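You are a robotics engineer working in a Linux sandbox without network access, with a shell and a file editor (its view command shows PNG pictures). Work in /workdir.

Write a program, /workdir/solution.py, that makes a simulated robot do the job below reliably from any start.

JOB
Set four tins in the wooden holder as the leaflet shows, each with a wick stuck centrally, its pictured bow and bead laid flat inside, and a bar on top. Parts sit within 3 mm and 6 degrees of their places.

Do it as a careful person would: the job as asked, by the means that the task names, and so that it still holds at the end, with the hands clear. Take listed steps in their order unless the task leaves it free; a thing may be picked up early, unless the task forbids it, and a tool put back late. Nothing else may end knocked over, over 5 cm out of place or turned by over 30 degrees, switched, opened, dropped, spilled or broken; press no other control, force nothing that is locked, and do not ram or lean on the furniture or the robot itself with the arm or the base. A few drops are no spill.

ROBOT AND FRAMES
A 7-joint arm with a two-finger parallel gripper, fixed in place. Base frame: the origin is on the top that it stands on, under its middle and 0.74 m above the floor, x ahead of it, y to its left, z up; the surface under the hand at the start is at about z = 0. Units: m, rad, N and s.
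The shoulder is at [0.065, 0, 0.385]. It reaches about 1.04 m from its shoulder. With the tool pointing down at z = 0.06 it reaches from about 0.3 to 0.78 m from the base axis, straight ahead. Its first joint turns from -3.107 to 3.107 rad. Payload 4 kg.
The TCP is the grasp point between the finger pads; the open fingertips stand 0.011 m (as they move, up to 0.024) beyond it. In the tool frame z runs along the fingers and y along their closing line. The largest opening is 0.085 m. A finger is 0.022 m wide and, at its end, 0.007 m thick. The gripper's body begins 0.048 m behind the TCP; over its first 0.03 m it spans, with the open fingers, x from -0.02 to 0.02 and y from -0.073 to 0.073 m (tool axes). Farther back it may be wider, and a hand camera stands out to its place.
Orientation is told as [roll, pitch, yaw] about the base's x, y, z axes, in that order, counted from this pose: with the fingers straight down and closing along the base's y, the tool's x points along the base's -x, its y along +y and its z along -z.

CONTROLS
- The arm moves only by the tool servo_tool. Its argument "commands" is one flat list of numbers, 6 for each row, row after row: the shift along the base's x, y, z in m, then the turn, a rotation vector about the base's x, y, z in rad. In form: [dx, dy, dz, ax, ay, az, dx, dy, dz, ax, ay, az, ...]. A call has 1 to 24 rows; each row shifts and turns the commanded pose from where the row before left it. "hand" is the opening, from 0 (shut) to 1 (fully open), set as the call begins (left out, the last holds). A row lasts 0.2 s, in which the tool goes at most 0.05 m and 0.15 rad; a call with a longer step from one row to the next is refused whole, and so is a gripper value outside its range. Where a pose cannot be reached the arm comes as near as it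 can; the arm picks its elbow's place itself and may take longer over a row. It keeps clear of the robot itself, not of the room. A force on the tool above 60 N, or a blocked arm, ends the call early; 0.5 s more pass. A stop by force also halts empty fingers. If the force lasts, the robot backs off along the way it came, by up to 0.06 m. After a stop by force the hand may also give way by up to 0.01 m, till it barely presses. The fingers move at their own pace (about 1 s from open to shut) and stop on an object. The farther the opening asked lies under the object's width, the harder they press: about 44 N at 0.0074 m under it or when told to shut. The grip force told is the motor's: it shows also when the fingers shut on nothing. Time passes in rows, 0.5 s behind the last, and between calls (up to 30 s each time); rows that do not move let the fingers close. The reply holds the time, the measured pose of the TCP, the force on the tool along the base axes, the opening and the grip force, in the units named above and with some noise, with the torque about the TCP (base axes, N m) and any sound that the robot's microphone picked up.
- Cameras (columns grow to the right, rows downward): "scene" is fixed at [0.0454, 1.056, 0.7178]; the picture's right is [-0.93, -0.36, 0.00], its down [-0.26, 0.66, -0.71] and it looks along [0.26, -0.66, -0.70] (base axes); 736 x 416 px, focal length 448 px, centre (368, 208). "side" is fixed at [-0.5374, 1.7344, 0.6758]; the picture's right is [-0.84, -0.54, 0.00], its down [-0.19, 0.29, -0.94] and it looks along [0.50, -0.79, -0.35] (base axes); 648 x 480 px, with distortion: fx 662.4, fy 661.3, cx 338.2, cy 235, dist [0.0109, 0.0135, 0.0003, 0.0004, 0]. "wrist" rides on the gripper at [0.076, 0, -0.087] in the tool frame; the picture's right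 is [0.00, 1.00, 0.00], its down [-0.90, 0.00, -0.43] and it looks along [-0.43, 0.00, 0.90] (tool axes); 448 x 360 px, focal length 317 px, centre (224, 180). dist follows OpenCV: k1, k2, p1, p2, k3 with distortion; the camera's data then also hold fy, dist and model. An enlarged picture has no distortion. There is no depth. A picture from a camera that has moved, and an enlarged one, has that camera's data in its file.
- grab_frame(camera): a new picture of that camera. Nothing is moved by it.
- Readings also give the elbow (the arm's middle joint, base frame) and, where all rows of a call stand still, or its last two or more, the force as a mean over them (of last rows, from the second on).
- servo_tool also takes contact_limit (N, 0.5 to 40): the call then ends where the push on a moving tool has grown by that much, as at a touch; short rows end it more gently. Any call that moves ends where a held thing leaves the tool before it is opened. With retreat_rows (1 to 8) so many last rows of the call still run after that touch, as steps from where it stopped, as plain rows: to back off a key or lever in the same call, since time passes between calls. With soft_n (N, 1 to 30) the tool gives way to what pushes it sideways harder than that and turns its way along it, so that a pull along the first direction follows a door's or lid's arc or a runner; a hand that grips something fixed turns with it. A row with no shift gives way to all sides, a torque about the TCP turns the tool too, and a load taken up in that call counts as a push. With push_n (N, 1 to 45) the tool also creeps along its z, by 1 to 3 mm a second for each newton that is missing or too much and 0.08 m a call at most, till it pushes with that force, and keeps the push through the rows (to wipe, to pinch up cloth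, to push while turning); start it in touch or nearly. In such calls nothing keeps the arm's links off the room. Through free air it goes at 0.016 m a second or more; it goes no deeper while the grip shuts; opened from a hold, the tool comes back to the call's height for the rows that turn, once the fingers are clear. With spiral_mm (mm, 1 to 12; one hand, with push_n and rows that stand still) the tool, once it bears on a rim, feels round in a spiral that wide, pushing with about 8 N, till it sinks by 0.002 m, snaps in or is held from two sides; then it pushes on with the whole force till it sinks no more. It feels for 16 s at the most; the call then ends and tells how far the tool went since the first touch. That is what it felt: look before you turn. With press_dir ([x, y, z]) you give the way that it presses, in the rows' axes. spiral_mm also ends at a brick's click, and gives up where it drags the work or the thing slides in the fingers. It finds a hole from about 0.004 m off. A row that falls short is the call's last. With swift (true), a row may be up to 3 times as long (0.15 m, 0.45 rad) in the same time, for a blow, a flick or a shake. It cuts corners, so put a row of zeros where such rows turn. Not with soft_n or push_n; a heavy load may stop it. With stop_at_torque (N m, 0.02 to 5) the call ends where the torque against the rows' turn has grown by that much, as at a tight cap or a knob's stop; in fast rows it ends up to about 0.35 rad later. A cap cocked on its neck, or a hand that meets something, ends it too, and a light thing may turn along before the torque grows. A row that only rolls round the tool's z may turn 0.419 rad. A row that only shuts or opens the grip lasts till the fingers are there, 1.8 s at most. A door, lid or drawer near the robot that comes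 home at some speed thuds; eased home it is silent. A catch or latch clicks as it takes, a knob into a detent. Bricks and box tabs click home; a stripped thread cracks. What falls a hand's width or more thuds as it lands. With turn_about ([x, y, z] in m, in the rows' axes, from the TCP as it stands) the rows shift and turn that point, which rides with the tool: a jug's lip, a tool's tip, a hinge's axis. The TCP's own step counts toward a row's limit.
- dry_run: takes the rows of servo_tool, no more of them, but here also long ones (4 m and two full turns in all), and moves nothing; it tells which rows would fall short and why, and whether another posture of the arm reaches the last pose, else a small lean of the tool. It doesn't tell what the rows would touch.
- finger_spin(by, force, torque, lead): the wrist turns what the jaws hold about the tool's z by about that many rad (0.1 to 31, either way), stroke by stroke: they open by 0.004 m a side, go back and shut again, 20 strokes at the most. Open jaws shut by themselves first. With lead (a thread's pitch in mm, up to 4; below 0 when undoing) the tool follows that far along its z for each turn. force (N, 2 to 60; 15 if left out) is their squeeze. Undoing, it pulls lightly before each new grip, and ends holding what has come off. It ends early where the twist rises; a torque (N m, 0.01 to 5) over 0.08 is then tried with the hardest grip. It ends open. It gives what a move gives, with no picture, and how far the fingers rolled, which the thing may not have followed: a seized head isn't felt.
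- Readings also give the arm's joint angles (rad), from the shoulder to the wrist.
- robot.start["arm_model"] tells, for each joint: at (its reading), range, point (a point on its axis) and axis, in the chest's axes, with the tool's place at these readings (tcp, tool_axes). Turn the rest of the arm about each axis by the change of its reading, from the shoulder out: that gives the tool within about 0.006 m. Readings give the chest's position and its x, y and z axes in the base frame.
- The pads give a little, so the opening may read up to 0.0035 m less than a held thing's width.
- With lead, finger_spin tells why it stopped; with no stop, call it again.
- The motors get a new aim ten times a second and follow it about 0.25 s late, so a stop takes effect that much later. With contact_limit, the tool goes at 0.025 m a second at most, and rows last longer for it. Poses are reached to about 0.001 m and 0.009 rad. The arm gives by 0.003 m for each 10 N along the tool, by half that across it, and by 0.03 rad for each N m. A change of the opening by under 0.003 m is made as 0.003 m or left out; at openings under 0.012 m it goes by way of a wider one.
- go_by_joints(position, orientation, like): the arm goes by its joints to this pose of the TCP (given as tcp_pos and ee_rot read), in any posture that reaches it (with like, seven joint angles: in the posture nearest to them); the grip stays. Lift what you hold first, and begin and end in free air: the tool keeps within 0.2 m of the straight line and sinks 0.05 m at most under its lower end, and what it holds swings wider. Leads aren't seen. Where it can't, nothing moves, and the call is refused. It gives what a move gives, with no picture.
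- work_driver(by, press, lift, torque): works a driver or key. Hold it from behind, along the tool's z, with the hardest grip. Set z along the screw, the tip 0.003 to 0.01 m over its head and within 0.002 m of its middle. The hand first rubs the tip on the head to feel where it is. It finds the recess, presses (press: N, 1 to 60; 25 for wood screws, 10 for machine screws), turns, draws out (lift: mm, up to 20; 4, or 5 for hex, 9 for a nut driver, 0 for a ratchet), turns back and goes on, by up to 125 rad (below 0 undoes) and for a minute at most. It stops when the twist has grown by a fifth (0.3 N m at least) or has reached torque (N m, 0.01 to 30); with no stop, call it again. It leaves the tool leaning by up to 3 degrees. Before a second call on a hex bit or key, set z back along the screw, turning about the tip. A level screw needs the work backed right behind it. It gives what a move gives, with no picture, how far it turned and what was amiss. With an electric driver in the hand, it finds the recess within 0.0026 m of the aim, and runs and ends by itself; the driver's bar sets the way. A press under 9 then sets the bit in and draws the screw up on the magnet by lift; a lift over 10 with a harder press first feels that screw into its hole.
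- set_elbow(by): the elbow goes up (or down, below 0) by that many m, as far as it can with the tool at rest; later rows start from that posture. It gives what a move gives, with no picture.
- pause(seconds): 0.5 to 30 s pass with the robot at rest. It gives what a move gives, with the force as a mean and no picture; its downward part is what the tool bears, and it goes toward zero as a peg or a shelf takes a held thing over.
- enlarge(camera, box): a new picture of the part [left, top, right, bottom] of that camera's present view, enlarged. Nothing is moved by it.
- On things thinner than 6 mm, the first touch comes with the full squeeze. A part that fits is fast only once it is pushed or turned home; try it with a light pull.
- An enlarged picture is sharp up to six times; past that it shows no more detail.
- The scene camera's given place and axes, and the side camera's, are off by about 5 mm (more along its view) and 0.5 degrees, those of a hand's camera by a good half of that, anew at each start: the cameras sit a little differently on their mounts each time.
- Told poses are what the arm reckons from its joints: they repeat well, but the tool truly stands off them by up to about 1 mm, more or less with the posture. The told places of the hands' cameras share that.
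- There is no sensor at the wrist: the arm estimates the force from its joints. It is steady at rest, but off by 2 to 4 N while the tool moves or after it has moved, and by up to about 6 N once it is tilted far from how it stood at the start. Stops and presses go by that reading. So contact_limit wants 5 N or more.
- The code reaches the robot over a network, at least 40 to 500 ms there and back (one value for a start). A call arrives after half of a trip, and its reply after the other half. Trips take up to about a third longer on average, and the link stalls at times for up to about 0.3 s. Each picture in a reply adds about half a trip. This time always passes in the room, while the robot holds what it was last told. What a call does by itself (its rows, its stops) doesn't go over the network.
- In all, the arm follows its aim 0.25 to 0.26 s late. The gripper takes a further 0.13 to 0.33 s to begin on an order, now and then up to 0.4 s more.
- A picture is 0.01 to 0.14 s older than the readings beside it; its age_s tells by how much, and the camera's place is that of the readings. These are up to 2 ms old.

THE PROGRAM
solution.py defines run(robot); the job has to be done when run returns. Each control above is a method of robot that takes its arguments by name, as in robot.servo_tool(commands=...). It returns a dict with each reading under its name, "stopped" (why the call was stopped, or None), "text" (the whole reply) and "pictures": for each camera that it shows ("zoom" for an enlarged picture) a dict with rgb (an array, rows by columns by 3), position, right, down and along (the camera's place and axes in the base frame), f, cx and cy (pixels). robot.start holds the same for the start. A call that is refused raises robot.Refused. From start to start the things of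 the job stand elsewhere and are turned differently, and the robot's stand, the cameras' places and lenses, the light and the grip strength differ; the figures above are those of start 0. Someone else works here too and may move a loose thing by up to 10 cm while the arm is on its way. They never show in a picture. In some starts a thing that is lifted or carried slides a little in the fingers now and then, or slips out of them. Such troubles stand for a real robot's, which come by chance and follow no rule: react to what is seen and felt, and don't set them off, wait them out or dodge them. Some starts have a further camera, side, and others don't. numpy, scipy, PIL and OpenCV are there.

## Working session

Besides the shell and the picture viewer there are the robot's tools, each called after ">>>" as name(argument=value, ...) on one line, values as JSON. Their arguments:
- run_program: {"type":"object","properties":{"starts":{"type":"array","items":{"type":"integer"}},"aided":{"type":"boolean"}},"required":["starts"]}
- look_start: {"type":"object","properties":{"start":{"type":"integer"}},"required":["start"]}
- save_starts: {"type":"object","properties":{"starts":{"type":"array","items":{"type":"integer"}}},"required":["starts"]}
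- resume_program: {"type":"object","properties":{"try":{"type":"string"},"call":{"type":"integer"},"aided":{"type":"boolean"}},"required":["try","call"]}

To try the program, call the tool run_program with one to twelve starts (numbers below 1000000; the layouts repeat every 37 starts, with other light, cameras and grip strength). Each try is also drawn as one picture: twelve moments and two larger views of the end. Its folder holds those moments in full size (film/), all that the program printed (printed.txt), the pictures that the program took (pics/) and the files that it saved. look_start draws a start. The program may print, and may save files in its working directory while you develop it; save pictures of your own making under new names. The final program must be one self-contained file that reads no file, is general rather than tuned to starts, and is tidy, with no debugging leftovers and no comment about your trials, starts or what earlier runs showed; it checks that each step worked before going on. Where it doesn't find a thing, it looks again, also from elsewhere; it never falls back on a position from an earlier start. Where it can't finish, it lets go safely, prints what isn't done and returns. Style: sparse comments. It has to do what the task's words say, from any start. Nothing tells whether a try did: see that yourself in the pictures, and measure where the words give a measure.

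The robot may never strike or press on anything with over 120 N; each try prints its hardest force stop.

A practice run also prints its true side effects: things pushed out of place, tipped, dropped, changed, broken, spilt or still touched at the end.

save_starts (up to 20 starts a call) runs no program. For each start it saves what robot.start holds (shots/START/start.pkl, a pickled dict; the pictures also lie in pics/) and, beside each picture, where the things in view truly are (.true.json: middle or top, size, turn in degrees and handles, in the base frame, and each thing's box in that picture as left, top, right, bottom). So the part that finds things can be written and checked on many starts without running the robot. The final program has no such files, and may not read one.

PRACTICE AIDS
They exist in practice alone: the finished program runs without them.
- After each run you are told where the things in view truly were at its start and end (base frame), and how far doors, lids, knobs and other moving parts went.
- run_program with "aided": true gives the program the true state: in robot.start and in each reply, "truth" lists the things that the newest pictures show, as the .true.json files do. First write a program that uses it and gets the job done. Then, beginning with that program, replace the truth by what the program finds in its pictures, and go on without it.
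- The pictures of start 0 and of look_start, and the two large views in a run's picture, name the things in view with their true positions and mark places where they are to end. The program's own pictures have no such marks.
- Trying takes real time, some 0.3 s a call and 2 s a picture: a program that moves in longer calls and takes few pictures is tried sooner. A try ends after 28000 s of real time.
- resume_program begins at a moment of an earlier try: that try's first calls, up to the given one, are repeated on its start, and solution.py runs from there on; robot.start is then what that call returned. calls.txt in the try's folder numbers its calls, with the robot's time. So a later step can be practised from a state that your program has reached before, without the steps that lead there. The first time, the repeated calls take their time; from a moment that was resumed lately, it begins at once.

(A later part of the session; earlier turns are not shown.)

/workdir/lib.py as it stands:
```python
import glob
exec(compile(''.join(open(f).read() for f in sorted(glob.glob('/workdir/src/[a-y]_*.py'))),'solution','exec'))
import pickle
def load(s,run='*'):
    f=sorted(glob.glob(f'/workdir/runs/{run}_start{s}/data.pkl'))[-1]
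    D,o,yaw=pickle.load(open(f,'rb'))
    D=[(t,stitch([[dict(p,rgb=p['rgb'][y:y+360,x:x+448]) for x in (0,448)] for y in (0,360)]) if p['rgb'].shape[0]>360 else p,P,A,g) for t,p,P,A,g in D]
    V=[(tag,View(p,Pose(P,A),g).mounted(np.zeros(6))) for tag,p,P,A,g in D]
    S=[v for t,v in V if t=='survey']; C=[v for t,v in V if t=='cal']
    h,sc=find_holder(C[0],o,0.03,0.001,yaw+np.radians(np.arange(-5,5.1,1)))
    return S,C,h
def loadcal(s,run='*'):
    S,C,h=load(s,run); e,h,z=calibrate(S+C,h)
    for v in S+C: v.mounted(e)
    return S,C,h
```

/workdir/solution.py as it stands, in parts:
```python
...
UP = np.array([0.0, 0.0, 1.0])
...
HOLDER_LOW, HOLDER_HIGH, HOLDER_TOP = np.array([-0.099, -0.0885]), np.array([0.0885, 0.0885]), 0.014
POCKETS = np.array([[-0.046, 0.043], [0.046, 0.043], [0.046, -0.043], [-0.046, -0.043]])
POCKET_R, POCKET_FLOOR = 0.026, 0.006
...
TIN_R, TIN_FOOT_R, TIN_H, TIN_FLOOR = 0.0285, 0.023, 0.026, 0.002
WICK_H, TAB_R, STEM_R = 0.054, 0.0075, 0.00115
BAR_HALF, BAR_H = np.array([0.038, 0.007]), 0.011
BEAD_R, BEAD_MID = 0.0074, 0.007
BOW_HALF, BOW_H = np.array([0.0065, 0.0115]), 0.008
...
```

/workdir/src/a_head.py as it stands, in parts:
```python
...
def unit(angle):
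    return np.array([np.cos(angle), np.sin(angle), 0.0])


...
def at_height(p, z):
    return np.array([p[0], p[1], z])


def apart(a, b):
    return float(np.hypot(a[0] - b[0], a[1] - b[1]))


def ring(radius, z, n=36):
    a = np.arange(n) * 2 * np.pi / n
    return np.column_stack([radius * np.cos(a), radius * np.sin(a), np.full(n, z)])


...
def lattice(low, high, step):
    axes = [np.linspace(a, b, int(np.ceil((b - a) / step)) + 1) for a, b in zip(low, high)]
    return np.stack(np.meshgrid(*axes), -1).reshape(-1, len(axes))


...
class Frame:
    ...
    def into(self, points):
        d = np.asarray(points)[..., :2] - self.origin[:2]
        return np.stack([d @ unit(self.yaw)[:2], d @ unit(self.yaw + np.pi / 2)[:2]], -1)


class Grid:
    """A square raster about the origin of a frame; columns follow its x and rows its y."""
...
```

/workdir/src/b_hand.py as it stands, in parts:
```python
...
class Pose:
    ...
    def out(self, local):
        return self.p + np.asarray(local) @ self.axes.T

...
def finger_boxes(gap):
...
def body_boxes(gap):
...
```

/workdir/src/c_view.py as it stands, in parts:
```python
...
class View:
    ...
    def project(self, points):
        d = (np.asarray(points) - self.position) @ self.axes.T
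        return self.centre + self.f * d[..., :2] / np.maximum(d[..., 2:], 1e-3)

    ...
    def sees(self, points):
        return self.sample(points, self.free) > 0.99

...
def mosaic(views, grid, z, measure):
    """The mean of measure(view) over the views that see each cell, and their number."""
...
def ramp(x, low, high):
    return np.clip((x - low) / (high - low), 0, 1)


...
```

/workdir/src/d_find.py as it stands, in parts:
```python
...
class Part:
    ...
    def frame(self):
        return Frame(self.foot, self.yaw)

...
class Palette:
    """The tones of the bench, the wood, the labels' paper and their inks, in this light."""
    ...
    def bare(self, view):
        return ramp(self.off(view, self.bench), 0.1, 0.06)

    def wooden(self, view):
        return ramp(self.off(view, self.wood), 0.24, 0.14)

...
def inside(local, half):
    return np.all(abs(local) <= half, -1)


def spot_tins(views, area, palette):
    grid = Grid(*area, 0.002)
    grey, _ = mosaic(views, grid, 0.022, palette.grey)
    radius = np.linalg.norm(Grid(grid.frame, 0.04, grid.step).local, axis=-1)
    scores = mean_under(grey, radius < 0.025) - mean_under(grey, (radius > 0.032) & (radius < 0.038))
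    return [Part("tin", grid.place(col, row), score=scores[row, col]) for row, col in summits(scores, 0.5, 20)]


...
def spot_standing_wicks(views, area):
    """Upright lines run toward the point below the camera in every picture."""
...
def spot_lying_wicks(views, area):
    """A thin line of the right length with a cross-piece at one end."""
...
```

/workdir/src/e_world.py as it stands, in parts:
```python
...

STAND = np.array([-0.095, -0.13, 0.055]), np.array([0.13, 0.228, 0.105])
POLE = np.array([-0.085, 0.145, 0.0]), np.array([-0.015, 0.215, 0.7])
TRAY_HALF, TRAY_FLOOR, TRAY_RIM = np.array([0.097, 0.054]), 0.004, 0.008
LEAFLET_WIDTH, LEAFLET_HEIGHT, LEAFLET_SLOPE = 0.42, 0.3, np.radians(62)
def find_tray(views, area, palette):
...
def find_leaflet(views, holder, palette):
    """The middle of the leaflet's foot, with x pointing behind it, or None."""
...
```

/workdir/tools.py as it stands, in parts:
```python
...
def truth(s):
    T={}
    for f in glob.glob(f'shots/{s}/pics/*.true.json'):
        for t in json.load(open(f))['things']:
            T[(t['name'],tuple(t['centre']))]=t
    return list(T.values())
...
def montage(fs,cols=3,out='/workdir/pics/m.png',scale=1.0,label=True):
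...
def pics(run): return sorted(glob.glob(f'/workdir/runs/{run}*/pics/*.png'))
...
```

View /workdir/pics/m.png

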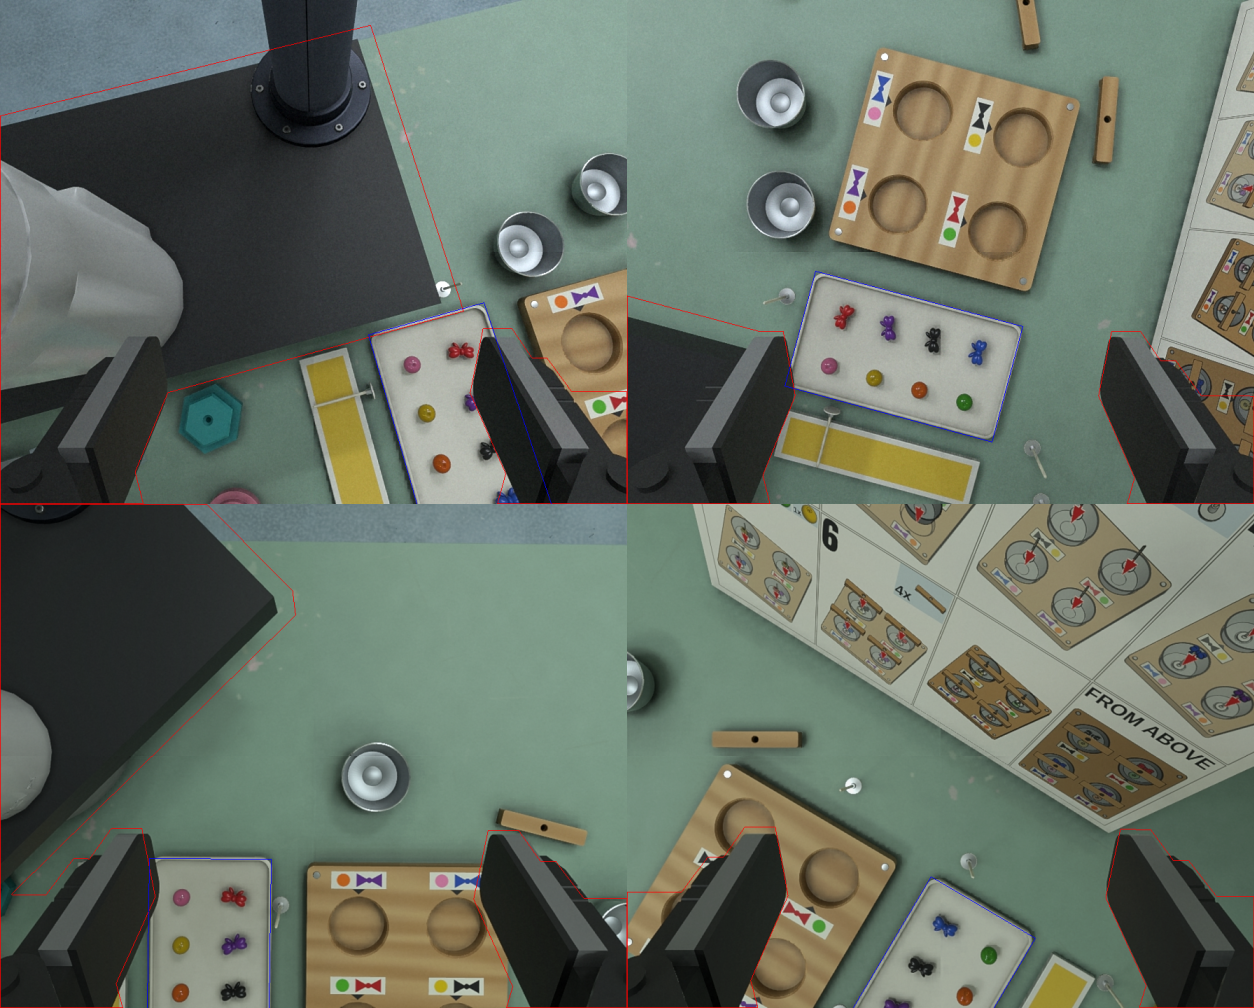

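```bash
cd /workdir; python - <<'E'
s=open('src/e_world.py').read()
s=s.replace("STAND = np.array([-0.095, -0.13, 0.055]), np.array([0.13, 0.228, 0.105])","STAND = np.array([-0.083, -0.123, 0.058]), np.array([0.123, 0.223, 0.101])")
s+='''def shell(low, high, step):
    points = lattice(low, high, step)
    return points[np.any(np.isclose(points, low) | np.isclose(points, high), axis=1)]


def body_points(part):
    if part.kind == "wick":
        return np.vstack([part.foot + np.outer(np.linspace(0, WICK_H, 15), part.axis), tab_ring(part.foot, part.axis, 12)])
    if part.kind == "tin":
        return part.foot + np.vstack([ring(TIN_R - 0.0005, TIN_H), ring(0.0255, TIN_H / 2, 24)])
    if part.kind == "bead":
        return part.foot + np.vstack([ring(BEAD_R, BEAD_MID, 10), ring(0.004, 2 * BEAD_MID - 0.001, 5)])
    half, top = (BAR_HALF, BAR_H) if part.kind == "bar" else (BOW_HALF, BOW_H)
    return part.frame.out(lattice(-half, half, 0.005), part.foot[2] + top)


def box_gap(local, boxes):
    """The least distance of points from the boxes; below 0 inside one."""
    least = 1.0
    for low, high in boxes:
        beyond = np.maximum(np.subtract(low, local), local - high)
        worst = beyond.max(1)
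        k = worst < min(least, 0.04)
        if k.any():
            least = min(least, np.where(worst[k] < 0, worst[k], np.linalg.norm(np.maximum(beyond[k], 0), axis=1)).min())
    return min(least, 0.04)


class World:
    """The holder, the tray, the loose parts and whatever else is in the hand's way."""

    def __init__(self, views, holder):
        self.holder, self.area = holder, (holder, 0.45)
        self.palette = Palette(views, holder)
        self.leaflet = find_leaflet(views, holder, self.palette)
        self.parts = []
        self.map(views)

    def map(self, views):
        """Carves away all the space through which a camera has seen the bare top."""
        self.tray = find_tray(views, self.area, self.palette)
        self.grid = grid = Grid(self.holder, 0.6, 0.004)
        points = grid.points(0)
        clear = {view: cv2.erode(np.maximum(self.palette.bare(view), self.palette.wooden(view)), np.ones((2, 2)))
                 for view in views}
        known = self.on_holder(points, 0.006) | self.on_tray(points, 0.006)
        known |= np.all((points[..., :2] > STAND[0][:2] - 0.03) & (points[..., :2] < STAND[1][:2] + 0.03), -1)
        for tin in spot_tins(views, self.area, self.palette):
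            known |= np.linalg.norm(points - tin.foot, axis=-1) < TIN_R + 0.012
        behind = np.zeros(grid.shape, bool)
        if self.leaflet:
            behind = inside(self.leaflet.into(points) - [0.15, 0], [0.152, LEAFLET_WIDTH / 2 + 0.004])

        share, count = mosaic(views, grid, 0.004, clear.get)
        solid = ndimage.binary_opening((share * count < 0.5) & ~known & ~behind, np.ones((5, 5)))
        self.heights = np.zeros(grid.shape)
        self.flat = np.zeros(grid.shape, bool)
        blobs, n = ndimage.label(solid)
        for k in range(1, n + 1):
            blob = blobs == k
            edge = ndimage.binary_dilation(blob, iterations=2) & ~ndimage.binary_dilation(blob) & ~known
            if edge.any() and np.median(count[edge]) > 1 and np.mean(share[edge]) > 0.93 and blob.sum() < 1000:
                self.flat |= blob
        solid &= ~self.flat
        levels = np.arange(0.008, 0.275, 0.012)
        cloud = []
        for z in levels:
            self.heights[solid] = z
            share, count = mosaic(views, grid, z, clear.get)
            above = solid & (share * count < 0.5)
            skin = solid & ~ndimage.binary_erosion(above, iterations=2, border_value=1)
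            cloud.append(points[::2, ::2][skin[::2, ::2]] + z * UP)
            solid = above
        self.heights[behind] = 0.3
        cloud += [shell(*STAND, 0.012), shell(*POLE, 0.02)]
        if self.leaflet:
            face = lattice((0, -LEAFLET_WIDTH / 2), (LEAFLET_HEIGHT, LEAFLET_WIDTH / 2), 0.008)
            cloud.append(self.leaflet.out(face * [np.cos(LEAFLET_SLOPE), 1]) + np.outer(face[:, 0] * np.sin(LEAFLET_SLOPE), UP))
        self.furniture = np.vstack(cloud)

        top = lattice(HOLDER_LOW, HOLDER_HIGH, 0.005)
        top = top[np.linalg.norm(top[:, None] - POCKETS, axis=2).min(1) > POCKET_R]
        low = [self.holder.out(top, HOLDER_TOP), points[self.flat] + 0.005 * UP]
        if self.tray:
            low.append(self.tray.out(shell(-TRAY_HALF + 0.001, TRAY_HALF - 0.001, 0.004), TRAY_RIM))
        self.fixtures = np.vstack(low)

    def on_holder(self, points, margin=0.0):
        local = self.holder.into(points)
        return np.all((local > HOLDER_LOW - margin) & (local < HOLDER_HIGH + margin), -1)

    def on_tray(self, points, margin=0.0):
        return inside(self.tray.into(points), TRAY_HALF + margin) if self.tray else np.zeros(np.shape(points)[:-1], bool)

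    def pocket(self, k):
        return self.holder.out(POCKETS[k], POCKET_FLOOR)

    def cell(self, point):
        col, row = np.clip(self.grid.cell(point).round().astype(int), 0, 2 * self.grid.mid)
        return row, col

    def cluttered(self, point):
        return self.heights[self.cell(point)] > 0

    def floor(self, point):
        """The height of what a small thing at this place rests on."""
        for tin in self.of("tin"):
            if apart(tin.foot, point) < TIN_R - 0.004:
                return tin.foot[2] + TIN_FLOOR
        if self.on_holder(point):
            return POCKET_FLOOR if min(apart(self.pocket(k), point) for k in range(4)) < POCKET_R else HOLDER_TOP
        if self.on_tray(point):
            return TRAY_FLOOR
        return 0.006 if self.flat[self.cell(point)] else 0.0

    def of(self, kind, placed=None):
        return [part for part in self.parts if part.kind == kind and placed in (None, part.placed)]

    def obstacles(self, skip=()):
        """A function that tells how near the hand, with its load, comes to anything."""
        small = np.vstack([self.fixtures] + [body_points(part) for part in self.parts if part not in skip])

        def clearance(pose, gap, load=()):
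            boxes = finger_boxes(gap) + body_boxes(gap) + list(load)
            least = 0.04
            for points, size in ((self.furniture, 0.005), (small, 0.001)):
                near = points[(abs(points - pose.out([0, 0, -0.13])) < 0.25).all(1)]
                local = pose.into(near)
                local = local[(abs(local[:, :2]) < 0.14).all(1) & (local[:, 2] < 0.11)]
                if len(local):
                    least = min(least, box_gap(local, boxes) - size)
            return least

        return clearance


'''
open('src/e_world.py','w').write(s)
s=open('src/d_find.py').read()
s+='''def tab_ring(foot, axis, n):
    first = np.cross(axis, UP if abs(axis[2]) < 0.7 else unit(0))
    first /= np.linalg.norm(first)
    return foot + ring(TAB_R, 0.0006, n) @ np.array([first, np.cross(axis, first), axis])


def loop(points):
    """A closed curve as points and tangents."""
    return points, np.roll(points, -1, 0) - np.roll(points, 1, 0)


def trace(view, points, tangents, thin, reach):
    """Looks across an outline for the nearest edge, or thin line; gives pixels, normals and weights."""
    pixels = view.project(points)
    along = view.project(points + 1e-4 * tangents / np.linalg.norm(tangents, axis=1, keepdims=True)) - pixels
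    scale, step = view.scale(points.mean(0)), 0.0002
    length = np.linalg.norm(along, axis=1)
    normals = along[:, ::-1] * [1, -1] / (length[:, None] + 1e-9)
    pad, n = 13, int(round(reach / step))
    offsets = np.arange(-n - pad, n + pad + 1) * step
    probes = np.float32(np.clip(pixels[:, None] + normals[:, None] * (offsets * scale)[:, None], -9, 9e3))
    tone = cv2.remap(view.tone, probes, None, cv2.INTER_LINEAR)
    usable = cv2.remap(view.free, probes, None, cv2.INTER_LINEAR).min(1) > 0.99
    if thin:
        middle, side = ndimage.uniform_filter1d(tone, 9, axis=1), ndimage.uniform_filter1d(tone, 3, axis=1)
        strength = ((middle - np.roll(side, 11, 1)) * (middle - np.roll(side, -11, 1))) @ [1, 4, 4]
        usable &= length > 0.17e-4 * scale
    else:
        width = max(2, int(round(1 / scale / step)))
        strength = (np.roll(tone, width, 1) - np.roll(tone, -width, 1)) ** 2 @ [1, 6, 6]
    strength, offsets = np.sqrt(np.maximum(strength, 0))[:, pad - 1:1 - pad], offsets[pad - 1:1 - pad]
    tops = (strength[:, 1:-1] >= strength[:, :-2]) & (strength[:, 1:-1] >= strength[:, 2:])
    k = 1 + np.argmax(tops * strength[:, 1:-1] * (1 - 0.6 * (offsets[1:-1] / reach) ** 2), axis=1)
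    rows = np.arange(len(k))
    a, top, b = (strength[rows, k + d] for d in (-1, 0, 1))
    found = offsets[k] + step * np.clip(0.5 * (b - a) / np.maximum(2 * top - a - b, 1e-9), -1, 1)
    weights = tops[rows, k - 1] * ramp(top, 0.04, 0.14)
    return pixels + normals * (found * scale)[:, None], normals / scale, np.where(usable, weights, np.nan)


def fit_outline(views, model, start, spread, reaches):
    """Fits model(x, view), a list of (points, tangents, thin), to the pictures.

    Gives x and, for each item of the list, the share of it that the pictures bear out.
    """
    x = start = np.array(start, float)
    for reach in reaches:
        traces = [[trace(view, *curve, reach) for curve in model(x, view)] for view in views]
        weights = np.nan_to_num(np.concatenate([t[2] for row in traces for t in row]))

        def misses(y):
            return np.concatenate([((view.project(curve[0]) - t[0]) * t[1]).sum(1)
                                   for view, row in zip(views, traces) for curve, t in zip(model(y, view), row)])

        miss = misses(x)
        slopes = np.column_stack([(misses(x + 0.01 * d) - miss) * 100 for d in np.diag(spread)])
        step = np.zeros(len(x))
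        for _ in range(8):
            trust = weights / (1 + ((miss + slopes @ step) / max(0.0003, reach / 3)) ** 2) ** 2 / 0.0008 ** 2
            step = -np.linalg.solve((slopes.T * trust) @ slopes + np.eye(len(x)),
                                    (slopes.T * trust) @ miss + (x - start) / spread)
        x = x + step * spread
    shares = []
    for curves in zip(*[[trace(view, *curve, 0.0008)[2] for curve in model(x, view)] for view in views]):
        weights = np.concatenate(curves)
        shares.append(np.nansum(weights) / max(np.isfinite(weights).sum(), 0.4 * len(curves[0])))
    return x, shares


def showing(views, point):
    return [view for view in views if view.sees(point + ring(0.006, 0, 4)).all()]


def fit_wick(views, wick, reaches, lift=0.003, sway=0.05):
    """The wick as the pictures show it, scored by its stem and its tab."""
    first = np.cross(wick.axis, UP if wick.lying else unit(0))
    ways = np.array([first, np.cross(wick.axis, first)]) / np.linalg.norm(first)
    spots = np.linspace(0.01, WICK_H - 0.003, 16)

    def unpack(x):
        axis = wick.axis + x[3:] @ ways
        return x[:3], axis / np.linalg.norm(axis)

    def model(x, view):
        foot, axis = unpack(x)
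        return [(foot + np.outer(spots, axis), np.tile(axis, (len(spots), 1)), True), (*loop(tab_ring(foot, axis, 20)), False)]

    views = showing(views, wick.foot + wick.axis * 0.01)
    if not views:
        return replace(wick, score=0.0)
    x, shares = fit_outline(views, model, [*wick.foot, 0, 0], np.array([0.005, 0.005, lift, sway, sway]), reaches)
    foot, axis = unpack(x)
    return replace(wick, foot=foot, axis=axis, score=shares[0] * shares[1])


'''
open('src/d_find.py','w').write(s)
E
cat > /tmp/a.py <<'E'
from tools import *
from lib import *
import time
np.set_printoptions(suppress=True,linewidth=200,precision=3)
ims=[]
for s in (7,16,15,18):
    S,C,h=loadcal(s); T=truth(s); t=time.time(); W=World(S,h); print('==',s,time.time()-t,len(W.furniture),len(W.fixtures))
    im=cv2.applyColorMap((np.sqrt(W.heights/0.3)*255).astype(np.uint8),cv2.COLORMAP_JET); im[W.flat]=255
    def near(p,key):
        c=min(T,key=lambda t:apart(t['centre'],p)+(key not in t['name'])); return round(apart(c['centre'],p)*1000)
    F=[p for p in spot_standing_wicks(S,W.area) if not W.cluttered(p.foot)]
    t=time.time(); G=[]
    for p in F[:40]:
        p.foot[2]=W.floor(p.foot); q=fit_wick(S,p,(0.003,0.0015,0.001),0.004,0.02); G.append((round(q.score,2),round(float(p.score),2),near(q.foot+q.axis*0.027,'tabbed'),round(q.foot[2]*1000,1),h.into(q.foot).round(2).tolist()))
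    print(len(F),round(time.time()-t,1),sorted(G)[::-1][:8])
    F=[p for p in spot_lying_wicks(S,W.area) if not W.cluttered(p.foot+p.axis*0.027)]
    t=time.time(); G=[]
    for p in F:
        mid=p.foot+p.axis*0.027
        for sg in (1,-1):
            ax=sg*p.axis*np.cos(0.08)-UP*np.sin(0.08)
            q=fit_wick(S,replace(p,foot=at_height(mid-ax*0.031,0.008),axis=ax),(0.006,0.003,0.0015,0.001),0.003,0.1); G.append((round(q.score,2),round(float(p.score),2),near(q.foot+q.axis*0.027,'tabbed'),round(q.foot[2]*1000,1),h.into(q.foot).round(2).tolist()))
    print(len(F),round(time.time()-t,1),sorted(G)[::-1][:10])
    ims.append(im[::-1])
montage(ims,4,scale=1.3)
E
python - < /tmp/a.py | sed 's/np.float64//g' | tr -d '()'
```

```text
== 7 6.3054187297821045 17835 2109
677 0.7 [0.97, 0.87, 0, 0.1, [-0.13, -0.15], 0.96, 0.87, 1, -0.1, [0.13, -0.23], 0.94, 0.84, 50, -0.2, [0.15, -0.27], 0.27, 0.76, 11, 0.1, [-0.05, -0.25], 0.21, 0.73, 494, -1.4, [0.27, 0.25], 0.18, 0.72, 502, -1.3, [0.27, 0.25], 0.17, 0.71, 252, 2.6, [0.38, -0.23], 0.17, 0.68, 234, 14.0, [-0.0, 0.05]]
116 4.9 [0.75, 0.85, 2, 9.7, [-0.06, -0.29], 0.74, 0.85, 1, 7.2, [-0.06, -0.24], 0.61, 0.74, 3, 9.1, [-0.06, -0.29], 0.59, 0.74, 10, 10.0, [-0.06, -0.23], 0.42, 0.82, 56, 8.2, [-0.1, -0.23], 0.42, 0.76, 179, 7.6, [0.13, -0.4], 0.39, 0.61, 546, 7.3, [0.03, 0.38], 0.36, 0.89, 22, 7.2, [-0.1, -0.12], 0.35, 0.84, 55, 8.3, [-0.1, -0.23], 0.35, 0.83, 22, 7.1, [-0.1, -0.12]]
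== 16 5.936844825744629 16629 2500
493 0.7 [0.96, 0.87, 1, -0.2, [0.12, -0.14], 0.92, 0.9, 2, 0.2, [0.12, -0.02], 0.72, 0.78, 1, -1.5, [0.09, -0.31], 0.34, 0.84, 178, -0.9, [-0.06, -0.12], 0.18, 0.77, 135, 6.0, [-0.05, -0.29], 0.17, 0.72, 116, 14.4, [0.01, -0.05], 0.16, 0.73, 211, -0.0, [-0.09, -0.09], 0.15, 0.7, 241, -0.1, [-0.02, 0.18]]
97 4.1 [0.47, 0.87, 29, 6.1, [0.09, -0.31], 0.4, 0.89, 29, 6.4, [0.09, -0.31], 0.39, 0.79, 584, 8.8, [-0.27, 0.38], 0.36, 0.95, 79, 11.5, [0.12, -0.35], 0.33, 0.84, 189, 7.8, [-0.1, -0.29], 0.32, 0.9, 217, 5.7, [-0.1, -0.23], 0.32, 0.84, 217, 4.9, [-0.1, -0.23], 0.32, 0.82, 59, 6.4, [0.09, -0.12], 0.31, 0.77, 424, 9.6, [0.01, 0.38], 0.29, 0.82, 193, 7.0, [-0.1, -0.12]]
== 15 6.044705629348755 16633 2634
753 0.6 [0.97, 0.89, 58, -0.3, [0.11, -0.05], 0.95, 0.89, 0, 5.3, [0.06, -0.04], 0.9, 0.84, 0, -0.7, [-0.06, -0.11], 0.4, 0.84, 8, 1.5, [-0.06, -0.12], 0.36, 0.77, 115, 8.8, [0.06, -0.25], 0.32, 0.79, 384, 0.7, [-0.23, 0.24], 0.29, 0.83, 48, 14.0, [0.01, -0.05], 0.28, 0.76, 276, -1.7, [0.25, -0.24]]
123 5.3 [0.66, 0.62, 31, 3.0, [-0.04, -0.23], 0.62, 0.81, 31, 4.9, [-0.04, -0.23], 0.58, 0.77, 14, 4.5, [-0.04, -0.25], 0.57, 0.91, 14, 4.4, [-0.04, -0.25], 0.52, 0.83, 14, 5.0, [-0.04, -0.25], 0.48, 0.61, 19, 5.1, [-0.04, -0.26], 0.47, 0.75, 239, 11.0, [0.12, -0.35], 0.45, 0.85, 244, 6.8, [0.13, -0.4], 0.45, 0.84, 244, 6.9, [0.13, -0.4], 0.44, 0.7, 517, 7.7, [-0.28, 0.38]]
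== 18 6.4182939529418945 16289 2645
746 0.7 [0.9, 0.87, 0, 6.5, [-0.1, -0.21], 0.88, 0.86, 102, -0.2, [0.08, -0.11], 0.29, 0.79, 13, 7.2, [-0.06, -0.25], 0.28, 0.77, 93, 7.7, [0.05, -0.25], 0.26, 0.77, 85, 7.6, [0.06, -0.25], 0.21, 0.76, 255, -2.2, [-0.19, 0.03], 0.19, 0.8, 34, 0.2, [-0.05, -0.23], 0.19, 0.73, 49, 7.0, [-0.01, -0.25]]
124 5.9 [0.96, 0.99, 1, 7.8, [0.1, -0.2], 0.96, 0.95, 1, 7.7, [0.1, -0.2], 0.76, 0.83, 1, 6.8, [0.1, -0.2], 0.74, 0.86, 1, 7.1, [-0.06, -0.24], 0.68, 0.69, 3, 8.5, [-0.06, -0.29], 0.63, 0.86, 3, 8.6, [-0.06, -0.29], 0.62, 0.91, 7, 8.6, [0.09, -0.2], 0.62, 0.85, 7, 8.4, [0.09, -0.2], 0.62, 0.79, 8, 7.6, [0.09, -0.2], 0.58, 0.69, 11, 7.3, [-0.06, -0.23]]
```

View /workdir/pics/m.png

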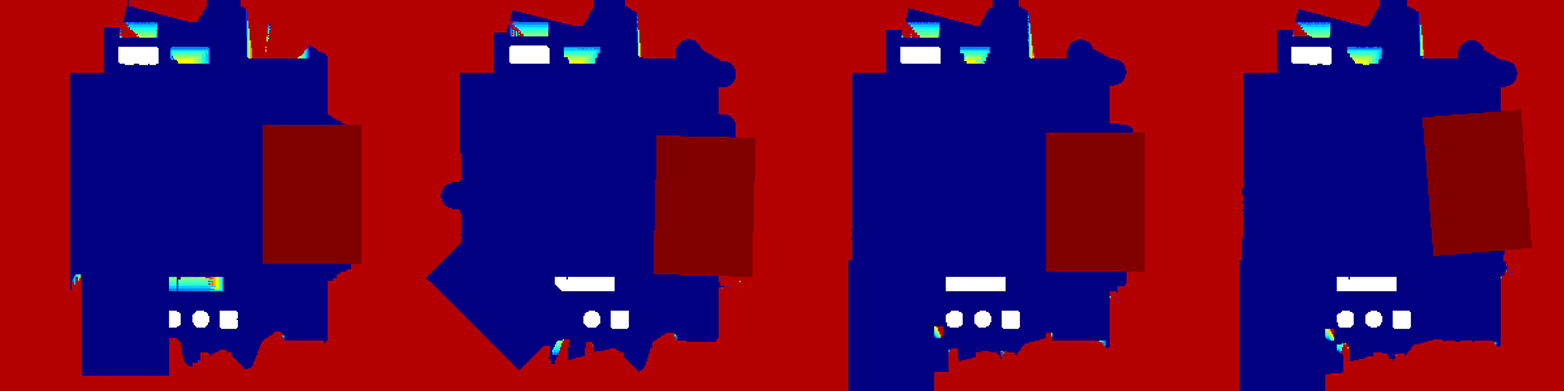

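```bash
cd /workdir; ls runs/016*/pics runs/014*/pics runs/009*/pics | grep png | tr '\n' ' '; python - <<'E'
from tools import *
fs=[f for r in ('009','014','016') for f in pics(r) if 'zoom' in f or 'wrist' in f]
print(len(fs)); montage(fs[1::max(1,len(fs)//12)][:12],4)
E
```

```text
000_scene.png 000_side.png 000_wrist.png 003_scene.png 018_scene.png 035_scene.png 124_scene.png 126_scene.png 129_scene.png 130_zoom.png 131_scene.png 144_scene.png 146_scene.png 149_scene.png 150_zoom.png 151_scene.png 166_scene.png 168_scene.png 171_scene.png 172_zoom.png 173_scene.png 182_zoom.png 185_scene.png 190_scene.png 193_scene.png 194_zoom.png 195_scene.png 208_zoom.png 210_scene.png 217_scene.png 220_scene.png 221_zoom.png 222_scene.png 235_zoom.png 237_scene.png 247_scene.png 250_scene.png 251_zoom.png 252_scene.png 126_scene.png 132_scene.png 142_scene.png 148_zoom.png 151_zoom.png 153_zoom.png 156_wrist.png 158_wrist.png 159_zoom.png 160_zoom.png 161_zoom.png 18
```

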